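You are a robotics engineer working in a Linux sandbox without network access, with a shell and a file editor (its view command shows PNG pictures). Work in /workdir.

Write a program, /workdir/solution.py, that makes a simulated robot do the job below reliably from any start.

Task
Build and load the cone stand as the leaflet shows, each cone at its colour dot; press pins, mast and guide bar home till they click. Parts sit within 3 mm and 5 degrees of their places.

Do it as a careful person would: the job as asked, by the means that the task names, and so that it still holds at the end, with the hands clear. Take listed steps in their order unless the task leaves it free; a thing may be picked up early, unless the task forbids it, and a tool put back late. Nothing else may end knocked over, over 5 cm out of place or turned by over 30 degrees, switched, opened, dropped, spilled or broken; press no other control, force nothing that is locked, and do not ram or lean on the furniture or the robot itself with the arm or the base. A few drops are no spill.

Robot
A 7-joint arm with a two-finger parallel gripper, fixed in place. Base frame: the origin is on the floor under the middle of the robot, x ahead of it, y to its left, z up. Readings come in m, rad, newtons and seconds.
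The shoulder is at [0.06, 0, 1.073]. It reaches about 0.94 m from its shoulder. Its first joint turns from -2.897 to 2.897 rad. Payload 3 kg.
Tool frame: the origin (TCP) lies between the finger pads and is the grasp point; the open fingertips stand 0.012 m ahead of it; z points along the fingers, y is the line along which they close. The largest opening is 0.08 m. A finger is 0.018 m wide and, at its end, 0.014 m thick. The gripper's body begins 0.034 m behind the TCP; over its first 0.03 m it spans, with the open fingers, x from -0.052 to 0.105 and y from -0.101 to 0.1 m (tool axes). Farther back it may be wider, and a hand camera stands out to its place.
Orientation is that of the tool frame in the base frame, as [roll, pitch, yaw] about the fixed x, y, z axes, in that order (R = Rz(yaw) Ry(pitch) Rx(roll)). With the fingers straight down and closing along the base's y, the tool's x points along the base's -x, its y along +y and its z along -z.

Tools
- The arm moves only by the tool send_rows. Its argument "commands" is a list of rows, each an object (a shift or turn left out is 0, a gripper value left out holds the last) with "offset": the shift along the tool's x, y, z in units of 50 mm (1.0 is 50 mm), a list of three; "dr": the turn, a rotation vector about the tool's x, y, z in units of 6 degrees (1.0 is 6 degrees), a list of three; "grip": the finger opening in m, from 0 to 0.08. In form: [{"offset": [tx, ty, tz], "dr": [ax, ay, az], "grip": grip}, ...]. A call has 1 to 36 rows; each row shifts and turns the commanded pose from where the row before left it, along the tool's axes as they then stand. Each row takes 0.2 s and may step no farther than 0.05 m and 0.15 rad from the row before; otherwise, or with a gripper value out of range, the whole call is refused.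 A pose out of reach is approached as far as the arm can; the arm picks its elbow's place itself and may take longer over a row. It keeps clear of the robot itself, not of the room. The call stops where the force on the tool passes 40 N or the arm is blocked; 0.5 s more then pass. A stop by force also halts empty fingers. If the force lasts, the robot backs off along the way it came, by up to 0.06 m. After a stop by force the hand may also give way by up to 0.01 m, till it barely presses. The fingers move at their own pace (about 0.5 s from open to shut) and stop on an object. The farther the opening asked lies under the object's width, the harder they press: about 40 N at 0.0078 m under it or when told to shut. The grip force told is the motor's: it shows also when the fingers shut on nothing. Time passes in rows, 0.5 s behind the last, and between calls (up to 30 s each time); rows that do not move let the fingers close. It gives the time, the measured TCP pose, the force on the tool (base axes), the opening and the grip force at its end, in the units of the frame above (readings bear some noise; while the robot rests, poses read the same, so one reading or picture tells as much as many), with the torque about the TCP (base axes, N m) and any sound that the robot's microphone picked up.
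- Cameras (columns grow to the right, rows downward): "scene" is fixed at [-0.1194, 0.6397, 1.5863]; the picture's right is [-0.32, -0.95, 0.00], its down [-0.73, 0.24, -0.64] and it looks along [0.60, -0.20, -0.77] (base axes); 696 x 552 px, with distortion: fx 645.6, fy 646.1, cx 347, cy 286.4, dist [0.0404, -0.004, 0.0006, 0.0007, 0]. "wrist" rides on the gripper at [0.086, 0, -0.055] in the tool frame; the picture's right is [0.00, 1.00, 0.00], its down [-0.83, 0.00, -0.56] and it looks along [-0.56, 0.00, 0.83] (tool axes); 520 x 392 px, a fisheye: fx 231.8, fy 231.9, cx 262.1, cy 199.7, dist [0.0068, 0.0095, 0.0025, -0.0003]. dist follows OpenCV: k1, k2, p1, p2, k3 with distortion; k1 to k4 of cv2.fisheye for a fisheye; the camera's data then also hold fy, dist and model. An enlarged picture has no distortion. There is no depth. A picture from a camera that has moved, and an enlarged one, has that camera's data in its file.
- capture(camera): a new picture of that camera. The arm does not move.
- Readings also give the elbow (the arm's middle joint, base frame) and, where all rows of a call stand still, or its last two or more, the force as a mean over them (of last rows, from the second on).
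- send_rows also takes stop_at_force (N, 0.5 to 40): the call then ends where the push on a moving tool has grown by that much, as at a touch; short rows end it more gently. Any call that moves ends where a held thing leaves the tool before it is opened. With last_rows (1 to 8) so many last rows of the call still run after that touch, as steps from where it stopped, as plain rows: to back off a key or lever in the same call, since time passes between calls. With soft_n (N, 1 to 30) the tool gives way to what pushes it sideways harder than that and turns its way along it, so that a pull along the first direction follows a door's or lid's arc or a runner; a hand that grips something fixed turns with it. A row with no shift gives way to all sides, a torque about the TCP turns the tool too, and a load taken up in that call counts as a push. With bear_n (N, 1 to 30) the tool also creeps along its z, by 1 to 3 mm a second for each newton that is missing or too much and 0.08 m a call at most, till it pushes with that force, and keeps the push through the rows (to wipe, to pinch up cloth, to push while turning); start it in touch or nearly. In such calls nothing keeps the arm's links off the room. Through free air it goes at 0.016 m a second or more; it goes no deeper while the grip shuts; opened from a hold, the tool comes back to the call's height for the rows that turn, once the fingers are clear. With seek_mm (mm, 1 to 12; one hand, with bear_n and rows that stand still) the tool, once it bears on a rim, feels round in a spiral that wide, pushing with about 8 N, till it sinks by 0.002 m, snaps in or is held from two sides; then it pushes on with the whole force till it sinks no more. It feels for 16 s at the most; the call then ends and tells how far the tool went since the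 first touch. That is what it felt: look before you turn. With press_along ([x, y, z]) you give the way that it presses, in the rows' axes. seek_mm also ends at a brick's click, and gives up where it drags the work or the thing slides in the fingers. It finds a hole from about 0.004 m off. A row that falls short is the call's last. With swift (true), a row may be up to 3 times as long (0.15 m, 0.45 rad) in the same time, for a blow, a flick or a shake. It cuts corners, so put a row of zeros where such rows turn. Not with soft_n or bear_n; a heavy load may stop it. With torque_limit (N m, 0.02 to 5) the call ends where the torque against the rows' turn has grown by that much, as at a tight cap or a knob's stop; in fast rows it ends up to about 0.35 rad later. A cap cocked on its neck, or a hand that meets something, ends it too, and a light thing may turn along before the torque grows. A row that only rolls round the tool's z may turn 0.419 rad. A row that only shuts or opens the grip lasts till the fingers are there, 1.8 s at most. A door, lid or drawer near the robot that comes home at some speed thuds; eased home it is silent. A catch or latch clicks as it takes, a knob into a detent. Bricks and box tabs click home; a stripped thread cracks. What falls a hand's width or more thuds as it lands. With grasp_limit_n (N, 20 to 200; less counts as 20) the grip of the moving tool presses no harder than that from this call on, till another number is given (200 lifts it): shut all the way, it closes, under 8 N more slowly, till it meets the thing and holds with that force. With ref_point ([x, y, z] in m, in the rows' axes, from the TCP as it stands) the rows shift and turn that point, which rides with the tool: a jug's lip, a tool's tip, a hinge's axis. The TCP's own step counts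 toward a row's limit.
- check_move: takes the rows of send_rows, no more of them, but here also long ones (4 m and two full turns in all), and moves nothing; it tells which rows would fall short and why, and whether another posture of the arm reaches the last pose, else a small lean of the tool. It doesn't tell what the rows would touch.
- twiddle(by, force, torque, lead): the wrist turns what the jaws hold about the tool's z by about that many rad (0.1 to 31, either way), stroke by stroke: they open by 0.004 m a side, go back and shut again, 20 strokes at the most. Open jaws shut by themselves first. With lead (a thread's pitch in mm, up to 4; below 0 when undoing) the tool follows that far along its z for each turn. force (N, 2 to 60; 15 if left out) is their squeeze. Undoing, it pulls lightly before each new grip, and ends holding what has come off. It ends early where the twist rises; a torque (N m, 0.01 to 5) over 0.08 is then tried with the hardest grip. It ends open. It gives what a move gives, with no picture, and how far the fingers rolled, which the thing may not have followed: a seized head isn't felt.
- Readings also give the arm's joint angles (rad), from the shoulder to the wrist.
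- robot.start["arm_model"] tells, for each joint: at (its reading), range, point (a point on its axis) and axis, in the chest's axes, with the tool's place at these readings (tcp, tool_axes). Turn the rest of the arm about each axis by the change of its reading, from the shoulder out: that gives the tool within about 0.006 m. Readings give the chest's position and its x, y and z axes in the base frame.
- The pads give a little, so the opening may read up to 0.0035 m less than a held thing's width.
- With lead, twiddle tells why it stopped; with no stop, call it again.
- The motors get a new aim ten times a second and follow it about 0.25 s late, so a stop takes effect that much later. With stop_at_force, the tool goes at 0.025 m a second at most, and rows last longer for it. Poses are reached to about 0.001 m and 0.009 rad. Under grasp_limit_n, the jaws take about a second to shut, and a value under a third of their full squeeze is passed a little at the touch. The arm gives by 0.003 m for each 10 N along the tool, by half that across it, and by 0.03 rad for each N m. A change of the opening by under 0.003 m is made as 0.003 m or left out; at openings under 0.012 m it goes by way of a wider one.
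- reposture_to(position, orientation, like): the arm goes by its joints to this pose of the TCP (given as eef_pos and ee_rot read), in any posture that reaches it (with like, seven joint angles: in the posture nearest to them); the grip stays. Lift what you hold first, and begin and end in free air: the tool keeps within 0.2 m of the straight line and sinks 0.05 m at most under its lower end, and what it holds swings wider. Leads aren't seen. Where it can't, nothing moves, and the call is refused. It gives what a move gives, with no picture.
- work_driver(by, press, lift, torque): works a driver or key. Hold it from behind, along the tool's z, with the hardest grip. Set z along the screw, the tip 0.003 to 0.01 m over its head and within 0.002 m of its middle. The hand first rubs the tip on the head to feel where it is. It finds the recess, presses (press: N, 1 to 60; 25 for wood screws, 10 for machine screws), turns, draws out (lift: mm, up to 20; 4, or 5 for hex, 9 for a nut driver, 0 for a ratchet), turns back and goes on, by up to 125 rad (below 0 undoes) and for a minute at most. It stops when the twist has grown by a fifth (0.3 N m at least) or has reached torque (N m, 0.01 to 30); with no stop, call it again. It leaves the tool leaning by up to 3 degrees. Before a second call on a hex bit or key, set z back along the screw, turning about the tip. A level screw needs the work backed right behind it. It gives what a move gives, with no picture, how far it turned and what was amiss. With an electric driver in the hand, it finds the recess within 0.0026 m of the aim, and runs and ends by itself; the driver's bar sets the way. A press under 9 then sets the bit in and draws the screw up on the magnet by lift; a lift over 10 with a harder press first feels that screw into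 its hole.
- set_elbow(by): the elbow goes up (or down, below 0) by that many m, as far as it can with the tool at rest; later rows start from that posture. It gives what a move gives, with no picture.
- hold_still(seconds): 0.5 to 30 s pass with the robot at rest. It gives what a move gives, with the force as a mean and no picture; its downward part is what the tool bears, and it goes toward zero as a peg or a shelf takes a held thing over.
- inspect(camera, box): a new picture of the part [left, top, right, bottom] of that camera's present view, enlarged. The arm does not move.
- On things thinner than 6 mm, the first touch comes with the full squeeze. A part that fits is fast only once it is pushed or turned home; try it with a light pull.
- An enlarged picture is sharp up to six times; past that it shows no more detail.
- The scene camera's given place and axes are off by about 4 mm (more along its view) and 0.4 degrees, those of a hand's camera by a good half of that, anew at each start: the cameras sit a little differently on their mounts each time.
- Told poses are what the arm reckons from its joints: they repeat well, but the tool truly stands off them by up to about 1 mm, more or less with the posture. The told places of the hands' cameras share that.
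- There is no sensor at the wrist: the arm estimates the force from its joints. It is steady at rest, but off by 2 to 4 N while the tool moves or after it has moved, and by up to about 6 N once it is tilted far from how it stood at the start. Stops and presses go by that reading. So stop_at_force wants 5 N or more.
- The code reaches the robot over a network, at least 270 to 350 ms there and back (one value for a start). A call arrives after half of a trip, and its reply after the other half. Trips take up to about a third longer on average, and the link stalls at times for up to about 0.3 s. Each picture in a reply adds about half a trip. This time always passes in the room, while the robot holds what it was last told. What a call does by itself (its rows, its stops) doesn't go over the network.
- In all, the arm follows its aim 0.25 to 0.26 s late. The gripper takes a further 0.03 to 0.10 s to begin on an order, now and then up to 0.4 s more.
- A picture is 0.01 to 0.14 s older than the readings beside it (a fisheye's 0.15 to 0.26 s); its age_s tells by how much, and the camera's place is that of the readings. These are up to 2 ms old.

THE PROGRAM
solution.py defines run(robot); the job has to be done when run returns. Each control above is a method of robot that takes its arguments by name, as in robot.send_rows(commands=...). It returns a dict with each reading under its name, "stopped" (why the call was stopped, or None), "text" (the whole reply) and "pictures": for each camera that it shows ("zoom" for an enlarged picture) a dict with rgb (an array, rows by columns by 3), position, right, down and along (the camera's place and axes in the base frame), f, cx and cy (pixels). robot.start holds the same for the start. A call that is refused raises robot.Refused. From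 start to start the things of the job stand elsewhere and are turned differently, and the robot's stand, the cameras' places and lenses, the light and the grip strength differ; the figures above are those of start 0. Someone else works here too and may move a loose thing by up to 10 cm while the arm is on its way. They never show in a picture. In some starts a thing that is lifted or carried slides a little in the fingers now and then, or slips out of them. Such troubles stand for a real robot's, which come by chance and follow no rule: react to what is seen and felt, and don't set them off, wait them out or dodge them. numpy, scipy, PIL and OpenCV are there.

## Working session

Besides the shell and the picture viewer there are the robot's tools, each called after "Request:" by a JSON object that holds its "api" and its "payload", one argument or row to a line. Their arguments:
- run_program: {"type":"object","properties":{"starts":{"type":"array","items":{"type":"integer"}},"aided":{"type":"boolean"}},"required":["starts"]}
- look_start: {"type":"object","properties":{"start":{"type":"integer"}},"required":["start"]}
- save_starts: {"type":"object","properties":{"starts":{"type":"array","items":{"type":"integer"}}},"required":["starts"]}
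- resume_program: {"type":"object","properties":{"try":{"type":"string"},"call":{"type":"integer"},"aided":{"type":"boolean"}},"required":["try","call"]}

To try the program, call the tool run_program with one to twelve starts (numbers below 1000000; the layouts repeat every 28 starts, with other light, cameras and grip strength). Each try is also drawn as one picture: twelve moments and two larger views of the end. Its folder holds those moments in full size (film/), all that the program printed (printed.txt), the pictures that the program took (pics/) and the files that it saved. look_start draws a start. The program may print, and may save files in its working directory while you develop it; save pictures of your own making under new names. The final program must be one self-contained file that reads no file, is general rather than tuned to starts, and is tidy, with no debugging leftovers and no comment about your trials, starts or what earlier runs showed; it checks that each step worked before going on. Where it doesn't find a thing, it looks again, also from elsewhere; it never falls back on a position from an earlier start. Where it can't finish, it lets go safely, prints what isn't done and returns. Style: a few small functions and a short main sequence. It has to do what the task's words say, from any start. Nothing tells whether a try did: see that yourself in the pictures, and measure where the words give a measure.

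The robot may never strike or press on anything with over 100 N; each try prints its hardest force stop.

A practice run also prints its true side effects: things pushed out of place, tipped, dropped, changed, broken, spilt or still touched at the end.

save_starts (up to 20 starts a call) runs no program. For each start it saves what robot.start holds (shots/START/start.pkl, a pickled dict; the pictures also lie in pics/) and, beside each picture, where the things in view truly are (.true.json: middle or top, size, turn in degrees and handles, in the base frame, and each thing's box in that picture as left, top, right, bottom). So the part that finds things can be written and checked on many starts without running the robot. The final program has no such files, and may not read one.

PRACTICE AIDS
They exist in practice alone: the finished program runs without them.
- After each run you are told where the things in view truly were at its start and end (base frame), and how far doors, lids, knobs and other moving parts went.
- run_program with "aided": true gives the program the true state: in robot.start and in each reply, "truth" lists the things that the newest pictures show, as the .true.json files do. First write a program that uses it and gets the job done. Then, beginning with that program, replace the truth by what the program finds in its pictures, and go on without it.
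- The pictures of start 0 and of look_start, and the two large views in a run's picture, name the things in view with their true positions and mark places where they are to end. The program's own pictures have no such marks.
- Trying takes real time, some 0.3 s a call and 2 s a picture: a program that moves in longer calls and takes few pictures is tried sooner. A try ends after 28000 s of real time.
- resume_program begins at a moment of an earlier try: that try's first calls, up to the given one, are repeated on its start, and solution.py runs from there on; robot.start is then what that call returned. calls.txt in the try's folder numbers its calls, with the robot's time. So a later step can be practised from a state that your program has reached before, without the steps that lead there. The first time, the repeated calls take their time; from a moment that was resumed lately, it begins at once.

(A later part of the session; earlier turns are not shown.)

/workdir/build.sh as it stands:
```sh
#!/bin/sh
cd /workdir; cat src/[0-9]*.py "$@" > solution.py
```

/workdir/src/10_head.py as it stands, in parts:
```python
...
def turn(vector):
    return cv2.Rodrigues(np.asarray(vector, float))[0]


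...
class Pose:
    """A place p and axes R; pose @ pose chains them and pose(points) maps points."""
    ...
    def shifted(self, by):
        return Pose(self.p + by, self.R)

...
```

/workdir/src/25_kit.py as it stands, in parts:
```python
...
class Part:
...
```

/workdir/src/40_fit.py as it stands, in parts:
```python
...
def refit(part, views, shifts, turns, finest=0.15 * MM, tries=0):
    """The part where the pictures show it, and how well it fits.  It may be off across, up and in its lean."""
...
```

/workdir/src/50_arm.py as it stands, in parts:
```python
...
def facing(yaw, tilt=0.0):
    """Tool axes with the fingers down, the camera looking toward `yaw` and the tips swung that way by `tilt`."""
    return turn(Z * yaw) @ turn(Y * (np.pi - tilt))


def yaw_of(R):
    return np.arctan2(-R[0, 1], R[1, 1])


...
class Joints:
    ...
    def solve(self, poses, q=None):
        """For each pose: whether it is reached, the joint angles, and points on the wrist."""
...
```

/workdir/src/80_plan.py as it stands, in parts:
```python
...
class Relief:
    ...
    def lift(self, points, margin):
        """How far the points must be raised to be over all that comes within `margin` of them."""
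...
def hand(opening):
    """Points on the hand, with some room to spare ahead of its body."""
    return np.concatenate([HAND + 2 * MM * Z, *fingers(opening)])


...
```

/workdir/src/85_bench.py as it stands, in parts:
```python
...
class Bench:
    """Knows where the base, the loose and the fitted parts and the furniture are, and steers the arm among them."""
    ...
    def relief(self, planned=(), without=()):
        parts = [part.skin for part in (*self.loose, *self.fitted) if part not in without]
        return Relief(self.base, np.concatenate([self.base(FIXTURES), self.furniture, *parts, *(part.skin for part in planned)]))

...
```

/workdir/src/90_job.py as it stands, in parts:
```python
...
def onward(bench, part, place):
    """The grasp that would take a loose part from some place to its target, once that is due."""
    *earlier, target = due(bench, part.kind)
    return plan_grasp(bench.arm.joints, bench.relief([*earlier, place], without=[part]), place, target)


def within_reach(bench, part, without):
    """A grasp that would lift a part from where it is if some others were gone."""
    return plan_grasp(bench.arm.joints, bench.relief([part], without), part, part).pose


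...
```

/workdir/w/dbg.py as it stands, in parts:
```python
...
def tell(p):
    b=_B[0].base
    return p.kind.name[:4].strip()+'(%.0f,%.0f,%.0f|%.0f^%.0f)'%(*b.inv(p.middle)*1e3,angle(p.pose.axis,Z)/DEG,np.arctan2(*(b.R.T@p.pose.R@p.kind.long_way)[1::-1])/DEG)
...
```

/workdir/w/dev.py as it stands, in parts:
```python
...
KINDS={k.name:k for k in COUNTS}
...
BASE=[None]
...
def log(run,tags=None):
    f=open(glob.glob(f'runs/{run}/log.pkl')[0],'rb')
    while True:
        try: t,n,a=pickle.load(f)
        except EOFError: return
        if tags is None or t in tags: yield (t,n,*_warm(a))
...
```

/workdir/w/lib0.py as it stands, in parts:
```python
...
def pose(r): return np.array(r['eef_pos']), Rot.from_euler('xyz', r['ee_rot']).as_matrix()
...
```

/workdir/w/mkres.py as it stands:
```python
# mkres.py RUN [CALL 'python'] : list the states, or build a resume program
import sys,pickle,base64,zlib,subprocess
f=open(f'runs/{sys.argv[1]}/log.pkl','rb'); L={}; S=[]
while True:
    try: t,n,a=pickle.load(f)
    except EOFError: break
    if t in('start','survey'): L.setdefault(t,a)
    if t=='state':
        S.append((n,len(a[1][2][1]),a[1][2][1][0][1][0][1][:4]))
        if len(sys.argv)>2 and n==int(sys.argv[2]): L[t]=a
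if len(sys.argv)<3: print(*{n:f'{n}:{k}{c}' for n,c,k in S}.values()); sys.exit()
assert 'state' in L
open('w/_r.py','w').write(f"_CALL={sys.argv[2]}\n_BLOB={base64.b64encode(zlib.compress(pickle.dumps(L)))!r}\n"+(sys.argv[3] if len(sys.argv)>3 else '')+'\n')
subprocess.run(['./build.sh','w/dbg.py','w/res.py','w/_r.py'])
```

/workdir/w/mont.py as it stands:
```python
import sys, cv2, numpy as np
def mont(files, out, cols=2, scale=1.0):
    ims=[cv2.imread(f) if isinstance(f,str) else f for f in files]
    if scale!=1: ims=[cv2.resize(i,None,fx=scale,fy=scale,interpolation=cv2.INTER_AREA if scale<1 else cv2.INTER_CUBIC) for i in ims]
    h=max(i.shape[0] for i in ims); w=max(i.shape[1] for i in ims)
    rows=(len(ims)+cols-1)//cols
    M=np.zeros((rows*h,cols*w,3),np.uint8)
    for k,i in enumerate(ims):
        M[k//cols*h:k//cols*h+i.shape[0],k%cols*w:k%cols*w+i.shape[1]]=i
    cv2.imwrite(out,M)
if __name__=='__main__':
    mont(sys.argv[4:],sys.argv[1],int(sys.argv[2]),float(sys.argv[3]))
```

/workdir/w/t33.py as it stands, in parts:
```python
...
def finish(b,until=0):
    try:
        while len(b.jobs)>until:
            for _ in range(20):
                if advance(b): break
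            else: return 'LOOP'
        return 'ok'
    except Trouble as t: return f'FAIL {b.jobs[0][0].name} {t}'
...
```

```bash
cd /workdir && cat w/dev.py; cat w/t33.py; python3 w/mkres.py 019_start57; grep -n "stock" runs/019_start57/notes.txt | cut -c1-600; grep -h "\] down" runs/01[4-9]*/notes.txt | awk '{printf "%s/%s ", $3,$5}' | cut -c1-2500
```

```text
import glob,pickle,sys,json,time
sys.path.insert(0,'/workdir/w')
from mont import mont
for _f in sorted(glob.glob('/workdir/src/[0-9]*.py')): exec(compile(open(_f).read(),_f,'exec'))
np.set_printoptions(precision=4,suppress=True,linewidth=170)
def draw(view,items,scale=1):
    im=cv2.resize(view.rgb[...,::-1],None,fx=scale,fy=scale,interpolation=cv2.INTER_CUBIC).copy()
    for it in items:
        edges,pose=it[:2]; col=it[2] if len(it)>2 else (0,255,0)
        at,n=outline(edges,pose,view)
        for u in (view.pixels(at)+0.5)*scale-0.5: cv2.circle(im,tuple(np.round(u*16).astype(int).tolist()),10,col,-1,cv2.LINE_AA,4)
    return im
def thaw(d):
    v=View.__new__(View); v.__dict__.update(d); v.told=Pose(*d['told']); v.pose=v.told; v.blurs={}; return v
def survey(n,run='009'):
    D=pickle.load(open(f'runs/{run}_start{n}/log.pkl','rb'))
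    V={t:thaw(d) for t,d,w in D['log']}; guess=Pose(*D['base'])
    S=[(v,m[1]) for t,v in V.items() if t.startswith('base') for m in [find_marks(v,0.77)] if m]
    base,mount,err=measure_base(guess,S)
    for v in V.values():
        v.pose=v.told.nudged(mount)
        if v.model=='fisheye':
            r,c=np.indices(v.hidden.shape); v.hidden[np.hypot(c-v.centre[0],r-v.centre[1])>1.08*v.f[0]]=1
        for b in [PALM,*fingers(0.08)]: v.hide((v.told@LENS.inv)(b))
    return V,base,mount,err,S
def truth(n):
    T=json.load(open(f'shots/{n%28}/pics/000_scene.true.json'))['things']+json.load(open(f'shots/{n%28}/pics/000_wrist.true.json'))['things']
    return list({tuple(t['centre']):t for t in T}.values())
KINDS={k.name:k for k in COUNTS}
def note(*a): print(*a)
def keep(*a): pass
BASE=[None]
def tell(p): return p.kind.name[:4].strip()+'(%.0f,%.0f,%.0f|%.0f^%.0f)'%(*BASE[0].inv(p.middle)*1e3,angle(p.pose.axis,Z)/DEG,np.arctan2(*(BASE[0].R.T@p.pose.R@p.kind.long_way)[1::-1])/DEG)
def _warm(x):
    t,d=x
    if t=='view':
        v=View.__new__(View); v.__dict__.update(d); v.told=Pose(*d['told']); v.pose=Pose(*d['pose']); v.rgb=cv2.imdecode(d['rgb'],1); v.hidden=np.unpackbits(d['hidden'])[:d['shape'][0]*d['shape'][1]].reshape(d['shape']); v.blurs={}; return v
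    if t=='pose': return Pose(*d)
    if t=='part': return Part(KINDS[d[0]],Pose(*d[1:]))
    if t=='list': return [_warm(y) for y in d]
    return d
def log(run,tags=None):
    f=open(glob.glob(f'runs/{run}/log.pkl')[0],'rb')
    while True:
        try: t,n,a=pickle.load(f)
        except EOFError: return
        if tags is None or t in tags: yield (t,n,*_warm(a))
def realign(old,view):
    """an old picture as if taken from the place of a new one (for logs whose stations differ)"""
    rows, cols = np.indices(view.hidden.shape)
    flat=(np.stack([cols,rows],-1)-view.centre)/view.f
    t=np.linalg.norm(flat,axis=-1,keepdims=True)
    ray=np.concatenate([np.sinc(t/np.pi)*flat,np.cos(t)],-1)@view.pose.R.T
    pts=view.pose.p+ray*np.clip((0.76-view.pose.p[2])/np.minimum(ray[...,2:],-0.2),0,1)
    return lambda im: sample(im,np.stack([cols,rows],-1)+old.pixels(pts)-view.pixels(pts))
def true_at(run,n,base):
    T={}
    for t,m,s in log(run,['truth']):
        if n-13<=m<=n:
            for th in eval(s): T[th['name'],tuple(np.round(np.array(th['centre'])/0.004))]=th
    return [(th['name'],base.inv(th['centre'])*1e3,th.get('tilt')) for th in T.values()]
def fitted_at(run,n): return [b for t,m,v,a,b in log(run,['check']) if m<=n]
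# offline: stock and the whole plan, with moves that always work
exec(open('w/dev.py').read())
import os
start=pickle.load(open('shots/0/start.pkl','rb')); LOG=[]
def fake(bench,part,grasp,seat):
    J=bench.arm.joints; rel=bench.relief(); g=grasp.pose
    route(J,rel,bench.arm.pose,g,hand(.08),0.1)
    end=min(part.ends,key=lambda e:np.linalg.norm(e.pose(Z*part.kind.grips[0][0])-g.p))
    load=squared(Part(part.kind,g.inv@end.pose)); bench.loose.remove(part); rel=bench.relief()
    r=plan_release(J,rel,load,seat)
    if r.pose is None: raise Trouble('no room after squaring')
    route(J,rel,g,r.pose,np.r_[hand(part.kind.width),load.skin],TABLE); bench.arm.pose=r.pose
    d=lambda c:f'yaw{yaw_of((bench.base.inv@c.pose).R)/DEG:.0f} tilt{angle(c.pose.axis,-Z)/DEG:.0f} up{c.rise*1e3:.0f}'
    if grasp.cost>1.5 or not any(same_place(seat,bench.target(part.kind,i)) for i in range(5)): LOG.append(f'{tell(part)}->{tell(seat)} c{grasp.cost:.1f} {d(grasp)} | {d(r)}')
    bench.loose.append(Part(seat.kind,seat.pose)); bench.arm.clicked=np.linalg.norm(load.pose.inv.p[:2])<6*MM
fit_part=move_part=fake
def push(bench,part,start,end):
    shift=end.p-start.p
    LOG.append(f'push {tell(part)} by {np.round(bench.base.inv.R@shift*1e3)} yaw{yaw_of((bench.base.inv@start).R)/DEG:.0f} tilt{angle(start.axis,-Z)/DEG:.0f}')
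    part.pose=part.pose.shifted(shift)
def _search(s): raise Trouble('search')
Bench.search=_search; Bench.travel=lambda s,g:None
note=lambda *a:None
def stocked(n):
    class R: pass
    r=R(); r.start=start; b=Bench(r); f=f'w/stock{n}.pkl'
    if not os.path.exists(f):
        V,base,mount,err,S=survey(n); vs=[V[f'fish{i}'] for i in range(6)]; BASE[0]=b.base=base
        b.measure=lambda g:vs; globals()['base_guesses']=lambda arm:[base]
        b.take_stock()
        pickle.dump(((base.p,base.R),b.furniture,[(p.kind.name,p.pose.p,p.pose.R) for p in b.loose],[(k.name,i) for k,i in b.jobs]),open(f,'wb'))
    base,b.furniture,loose,jobs=pickle.load(open(f,'rb')); BASE[0]=b.base=Pose(*base)
    b.loose=[Part(KINDS[k],Pose(p,R)) for k,p,R in loose]; b.jobs=[(KINDS[k],i) for k,i in jobs]; b.posts=[b.base@Pose(p) for p in (*HOLES,SOCKET)]
    return b
def finish(b,until=0):
    try:
        while len(b.jobs)>until:
            for _ in range(20):
                if advance(b): break
            else: return 'LOOP'
        return 'ok'
    except Trouble as t: return f'FAIL {b.jobs[0][0].name} {t}'
if __name__=='__main__' and sys.argv[0].endswith('t33.py'):
  for n in map(int,sys.argv[1:]):
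    t0=time.time(); b=stocked(n); LOG.clear(); print(n,len(b.loose),[tell(p) for p in b.loose if not p.upright],finish(b),'%.0fs'%(time.time()-t0),*['\n    '+l for l in LOG],flush=True)
18:pin18 34:pin17 90:pin17 108:pin16 126:pin15 142:felt14 157:felt13 213:felt13 228:felt12 245:felt11 303:hold10 318:hold9 333:hold8 347:hold7 362:purp6 377:purp5 389:yell4 404:red 3 421:mast2 478:mast2 497:guid1 541:guid1 585:guid1 629:guid1
2:[18] stock pin(16,-102,20|0^111) pin(-84,-102,20|0^-92) pin(-134,-102,21|0^-157) pin(-34,-102,21|0^-143) felt(328,38,-11|0^-86) felt(236,128,-11|0^-151) felt(236,38,-11|0^148) felt(328,128,-11|0^173) hold(359,-114,-2|0^162) hold(132,-90,-2|0^179) hold(62,-101,-2|0^113) hold(257,-43,-2|0^-133) purp(-363,-14,33|0^-168) yell(-252,89,33|0^-46) teal(-239,8,33|0^73) red(-355,161,33|0^-28) mast(166,128,83|0^-149) guid(-18,158,-9|0^5)
2.7/0.0 2.6/0.0 2.9/0.0 4.3/0.0 30.6/30.9 31.1/30.6 30.1/30.2 29.8/30.5 4.0/4.3 4.6/4.3 4.6/4.8 3.8/3.8 -0.7/0.0 -1.8/0.0 0.1/0.0 0.4/0.0 1.8/0.0 16.0/0.0 15.8/0.0 0.7/0.0 7.6/0.0 9.8/0.0 4.5/0.0 4.2/0.0 31.0/31.0 56.7/30.8 31.4/31.3 30.8/30.7 31.5/31.5 3.7/3.8 4.8/4.3 4.1/3.8 3.7/3.6 -1.2/0.0 -0.5/0.0 -1.0/0.0 -0.9/0.0 26.1/0.0 1.5/0.0 0.5/0.0 3.8/0.0 2.4/0.0 4.3/0.0 2.5/0.0 3.6/0.0 3.3/0.0 1.7/0.0 2.0/0.0 4.3/0.0 3.9/0.0 2.0/0.0 31.1/31.4 29.9/30.5 30.8/30.7 31.0/30.9 3.3/3.6 3.1/3.5 4.7/3.9 8.7/8.4 -1.3/0.0 -0.1/0.0 -1.3/0.0 -0.6/0.0 1.7/0.0 0.8/0.0 1.5/0.0 1.4/0.0 2.3/0.0 3.6/0.0 4.0/0.0 3.7/0.0 1.6/0.0 30.5/30.3 30.1/30.3 30.7/30.5 30.8/30.8 3.9/4.2 4.9/4.2 2.8/3.3 3.7/3.9 -1.6/0.0 -1.4/0.0 -1.1/0.0 -0.5/0.0 1.5/0.0 1.0/0.0 5.2/0.0 2.9/0.0 2.5/0.0 3.7/0.0 30.7/30.7 30.9/30.9 30.5/31.1 30.8/30.5 3.9/3.9 3.5/3.9 4.5/3.9 3.8/3.6 -0.7/0.0 -1.0/0.0 0.3/0.0 2.6/0.0 8.3/0.0 2.4/0.0 3.6/0.0 3.2/0.0 1.9/0.0 2.7/0.0 30.6/30.6 31.7/31.6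 31.8/31.2 65.6/30.9 38.6/30.9 3.1/3.7 23.7/23.7 1.3/0.0 -1.4/0.0 -0.8/0.0 -1.0/0.0 2.0/0.0 22.6/0.0 -0.4/0.0 0.0/0.0 22.7/0.0 22.7/0.0 23.2/0.0 22.2/0.0 22.1/0.0 3.6/0.0 1.8/0.0 1.7/0.0 23.5/0.0 22.9/0.0 23.6/0.0 22.8/0.0 23.4/0.0 23.5/0.0 0.7/0.0 1.7/0.0 3.6/0.0 3.2/0.0 23.5/0.0 23.2/0.0 23.6/0.0 4.0/0.0 1.6/0.0 2.1/0.0 3.2/0.0 1.6/0.0 10.6/0.0 11.3/0.0 11.4/0.0 3.7/0.0 69.3/31.3 58.2/28.3 33.1/33.0 31.2/31.3 30.8/31.1 26.1/25.7 3.9/4.4 8.5/7.8 49.2/25.4 46.0/21.9 0.2/29.1 31.6/31.7 -0.6/0.0 -1.1/0.0 -0.2/0.0 -0.2/0.0 1.6/0.0 1.7/0.0 0.4/0.0 2.6/0.0 4.9/0.0 3.6/0.0 2.3/0.0 3.9/0.0 66.7/31.7 53.6/43.5 67.9/30.8 67.3/30.2 67.3/35.1 68.3/31.0 68.5/31.2 67.1/33.0 67.4/35.0 67.4/35.4 66.0/32.5 66.6/30.7 58.6/39.9 43.8/28.8 1.9/0.0 4.1/0.0 3.7/0.0 2.5/0.0 3.5/0.0 2.2/0.0 3.4/0.0 43.8/31.4 30.7/31.0 30.4/30.7 30.5/30.6 3.8/3.1 3.8/3.6 4.0/3.9 3.7/3.7 2.7/0.0 1.6/0.0 1.9/0.0 3.6/0.0 3.8/0.0 11.0/0.0 3.7/0.0 2.8/0.0 1.8/0.0 0.2/0.0 30.1/30.2 37.4/37.4 29.3/29.9 42.8/42.9 2.5/0.0 2.6/0.0 2.6/0.0 3.0/0.0 31.4/30.6 24.9/25.2 31.9/31.2 30.5/30.8 3.3/3.6 3.7/3.8 3.1/2.8 4.0/3.6 -0.4/0.0 -0.6/0.0 -0.3/0.0 -0.2/0.0 1.6/0.0 
```

```bash
cd /workdir && cat > w/t38.py <<'EOF'
# offline: plan on from a logged state
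exec(open('w/t33.py').read())
def restored(run,call):
    class R: pass
    r=R(); st=next(log(run,['start'])); r.start=st[2]; b=Bench(r); b.furniture=st[3]
    S=[x for x in log(run,['state']) if x[1]==call][-1]
    b.loose,b.fitted,jobs,b.posts,b.arm.mount,b.base,b.stations,b.arm.offset,b.arm.pose,b.arm.clicked,b.suspects=S[2:]
    b.jobs=[(KINDS[k],i) for k,i in jobs]; BASE[0]=b.base
    return b
if sys.argv[0].endswith('t38.py'):
    b=restored(sys.argv[1],int(sys.argv[2])); t0=time.time(); print(*map(tell,b.loose)); print(finish(b),'%.0fs'%(time.time()-t0),*['\n    '+l for l in LOG])
EOF
cat > w/t39.py <<'EOF'
exec(open('w/t38.py').read())
b=restored('019_start57',362); bar=[p for p in b.loose if p.kind is BAR][0]
print(tell(bar), b.base.inv(bar.pose.p)*1e3, onward(b,bar,bar).cost, within_reach(b,bar,[]), within_reach(b,bar,[p for p in b.loose]))
F=b.base.inv(b.furniture)*1e3; print(F.min(0),F.max(0)); m=(np.abs(F[:,0])<230)&(F[:,2]<0); print(F[m][:,1].min(), F[m][F[m][:,1].argmin()])
im=np.clip((b.relief().top-TABLE)*2500,0,255).astype('u1').T[::-1]; cv2.imwrite('w/m.png',cv2.resize(im[80:400,100:650],None,fx=2,fy=2,interpolation=0))
EOF
python3 w/t39.py; python3 w/t38.py 019_start57 362
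```

```text
guid(-18,158,-9|0^5) [-18.3795 158.1403 -22.    ] inf None None
[-235.  126.  -32.] [624.     394.     232.6377]
229.13397459621555 [ 90.122 229.134 -31.5  ]
purp(-363,-14,33|0^-168) yell(-252,89,33|0^-46) teal(-239,8,33|0^73) red(-355,161,33|0^-28) mast(166,128,83|0^-149) guid(-18,158,-9|0^5)
FAIL guide bar it is not in sight and within reach 142s 
    red(-355,161,33|0^-28)->red(117,1,63|1^-82) c4.9 yaw119 tilt40 up0 | yaw180 tilt40 up0
```

View /workdir/w/m.png

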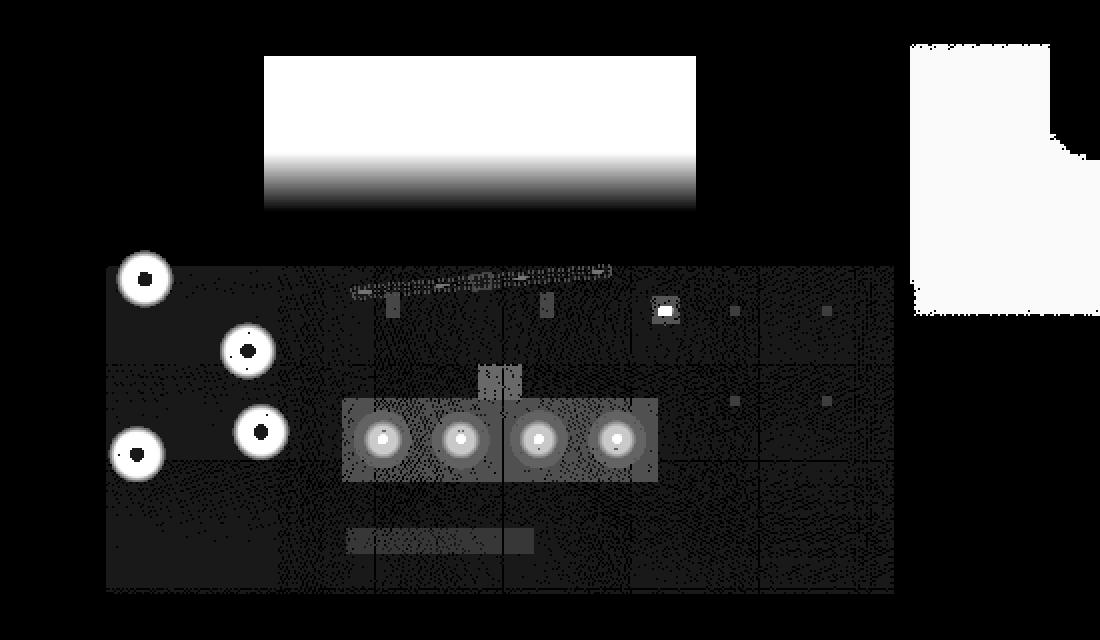

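```bash
cd /workdir && cat > w/t39.py <<'EOF'
exec(open('w/t38.py').read())
b=restored('019_start57',362); bar=[p for p in b.loose if p.kind is BAR][0]; J=b.arm.joints; rel=b.relief()
print(b.base.p, J.points[0])
for roll in (0,10,20,25,30,35,40):
  for tilt in (0,20,-20):
    out=[]
    for sg in (1,-1):
      for spin in BAR.spins:
        pose=bar.pose@spin@Pose(Z*0.021,facing(0,tilt*DEG)@turn(X*sg*roll*DEG))
        if (b.base.R.T@pose.axis)[1]<-0.1: continue
        r,q,w=J.solve([pose,pose.shifted(Z*0.1)])
        out.append(f'{r.astype(int)} q4={q[0,3]:.2f} lift={rel.lift(pose(hand(BAR.opening)),4*MM)*1e3+2:.0f} wr={rel.lift(w[0],10*MM)*1e3:.0f} yaw{yaw_of((b.base.inv@pose).R)/DEG:.0f}')
    print(roll,tilt,*out[:2],sep=' | ')
EOF
python3 w/t39.py; grep -h "guid" runs/016_start29/notes.txt runs/019_start29/notes.txt | grep -o "guid[^ ]*\( bar.*\)\?" | head -5; grep -A8 "CHOOSE guide" runs/016_start29/notes.txt | head -12 | cut -c1-130; grep -o '"name": "guide bar", "centre": [^]]*]' -rh shots/1 shots/12 | sort -u
```

```text
[0.4817 0.4879 0.7723] [0.06   0.     1.0731]
0 | 0 | [0 0] q4=0.75 lift=3 wr=-56 yaw5 | [0 0] q4=0.75 lift=3 wr=-56 yaw-175
0 | 20 | [0 0] q4=0.75 lift=13 wr=-4 yaw5 | [0 0] q4=0.75 lift=15 wr=-18 yaw-175
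0 | -20 | [0 0] q4=0.75 lift=15 wr=-18 yaw5 | [0 0] q4=0.75 lift=4 wr=-4 yaw-175
10 | 0 | [1 1] q4=1.04 lift=-1 wr=-73 yaw-175 | [1 1] q4=1.04 lift=-1 wr=-73 yaw5
10 | 20 | [1 1] q4=0.98 lift=12 wr=-48 yaw-178 | [1 1] q4=0.99 lift=13 wr=-39 yaw8
10 | -20 | [1 1] q4=0.99 lift=3 wr=-39 yaw-172 | [1 1] q4=0.98 lift=7 wr=-48 yaw2
20 | 0 | [1 1] q4=1.25 lift=18 wr=-39 yaw-175 | [1 1] q4=1.25 lift=18 wr=-39 yaw5
20 | 20 | [1 1] q4=1.22 lift=25 wr=-22 yaw178 | [1 1] q4=1.22 lift=23 wr=-20 yaw12
20 | -20 | [1 1] q4=1.22 lift=23 wr=-20 yaw-168 | [1 1] q4=1.22 lift=25 wr=-22 yaw-2
25 | 0 | [1 1] q4=1.33 lift=27 wr=-25 yaw-175 | [1 1] q4=1.33 lift=27 wr=-25 yaw5
25 | 20 | [1 1] q4=1.29 lift=33 wr=-6 yaw176 | [1 1] q4=1.30 lift=33 wr=-16 yaw14
25 | -20 | [1 1] q4=1.30 lift=33 wr=-16 yaw-166 | [1 1] q4=1.29 lift=33 wr=-6 yaw-4
30 | 0 | [1 1] q4=1.38 lift=36 wr=-14 yaw-175 | [1 1] q4=1.38 lift=36 wr=-14 yaw5
30 | 20 | [1 1] q4=1.35 lift=42 wr=3 yaw174 | [1 1] q4=1.36 lift=42 wr=-2 yaw16
30 | -20 | [1 1] q4=1.36 lift=42 wr=-2 yaw-164 | [1 1] q4=1.35 lift=42 wr=3 yaw-6
35 | 0 | [1 1] q4=1.42 lift=45 wr=3 yaw-175 | [1 1] q4=1.42 lift=45 wr=3 yaw5
35 | 20 | [1 1] q4=1.40 lift=51 wr=17 yaw172 | [1 1] q4=1.40 lift=51 wr=12 yaw18
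35 | -20 | [1 1] q4=1.40 lift=51 wr=11 yaw-162 | [1 1] q4=1.40 lift=51 wr=17 yaw-8
40 | 0 | [1 1] q4=1.45 lift=54 wr=14 yaw-175 | [1 1] q4=1.45 lift=54 wr=14 yaw5
40 | 20 | [1 1] q4=1.43 lift=59 wr=28 yaw169 | [1 1] q4=1.43 lift=59 wr=20 yaw21
40 | -20 | [1 1] q4=1.43 lift=59 wr=19 yaw-159 | [1 1] q4=1.43 lift=59 wr=28 yaw-11
guid(-19,157,-9|0^5)
```

```bash
cd /workdir && cp -r src old/src_019 && cat w/sub.py && cat > w/t40.py <<'EOF'
# quality of the top fitted parts in the wide views of searches, and of the same parts at empty posts
exec(open('w/dev.py').read())
for run in sys.argv[1:]:
    for rec in list(log(run,['survey']))[1:][::2]:
        t,n,views,base,loose,fitted,sus=rec; BASE[0]=base; tops={}
        for p in fitted: tops[tuple(np.round(base.inv(p.middle)[:2]/0.039))]=p
        q=lambda p: refit(p,views,(1.5,1),(1,1),0.4*MM)[1]
        empty=[Part(PIN,base@Pose(h+Z*PIN.seat)) for h in HOLES if tuple(np.round(h[:2]/0.039)) not in tops]
        nxt={PIN:PAD,PAD:HOLDER,HOLDER:CONES[0]}
        ghosts=empty+[Part(nxt[p.kind],p.pose.shifted(Z*(nxt[p.kind].seat-p.kind.seat))) for p in tops.values() if p.kind in nxt][:2]
        print(run[4:],n,*[f'{p.kind.name[:3]}{q(p):.2f}' for p in tops.values()],'| absent',*[f'{p.kind.name[:3]}{q(p):.2f}' for p in ghosts],flush=True)
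EOF
python3 w/t40.py 019_start33 019_start38 019_start40 019_start57 019_start39
```

```text
def sub(path,pairs):
    s=open(path).read()
    for a,b in pairs:
        if isinstance(a,tuple):
            i=s.index(a[0]); j=s.index(a[1],i) if a[1] else len(s); s=s[:i]+b+s[j:]
        else:
            assert a in s,(path,a); s=s.replace(a,b)
    open(path,'w').write(s)
start33 90 pin0.31 pin0.32 pin0.31 | absent pin0.01 fel0.02 fel0.01
start33 262 pin0.27 pin0.32 pin0.30 | absent pin0.01 fel0.02 fel0.01
start38 155 fel0.47 fel0.49 pin0.24 pin0.29 | absent hol0.04 hol0.05
start38 329 hol0.36 hol0.37 hol0.34 hol0.34 | absent pur0.10 pur0.13
start38 442 hol0.36 hol0.35 hol0.34 hol0.34 | absent pur0.11 pur0.12
start40 36 | absent pin0.00 pin0.01 pin0.01 pin0.01
start40 181 pin0.24 pin0.26 | absent pin0.03 pin0.02 fel0.03 fel0.01
start40 313 pin0.18 pin0.03 | absent pin0.03 pin0.01 fel0.02 fel0.01
start40 540 pin0.14 pin0.02 pin0.28 pin0.27 | absent fel0.26 fel0.01
start40 643 pin0.24 pin0.02 pin0.29 pin0.25 | absent fel0.02 fel0.01
start40 747 pin0.16 pin0.02 pin0.28 pin0.26 | absent fel0.22 fel0.01
start57 52 pin0.32 | absent pin0.02 pin0.06 pin0.01 fel0.01
start57 273 fel0.43 fel0.49 fel0.48 pin0.20 | absent hol0.04 hol0.05
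start57 511 pur0.46 yel0.40 tea0.42 red0.47 mas0.35 | absent
start57 599 pur0.45 yel0.39 tea0.40 red0.46 mas0.32 | absent
start39 55 pin0.34 | absent pin0.33 pin0.06 pin0.01 fel0.03
start39 188 pin0.33 pin0.34 | absent pin0.07 pin0.01 fel0.03 fel0.01
start39 336 pin0.33 pin0.33 | absent pin0.05 pin0.01 fel0.03 fel0.01
start39 464 pin0.30 pin0.34 | absent pin0.06 pin0.01 fel0.03 fel0.01
```

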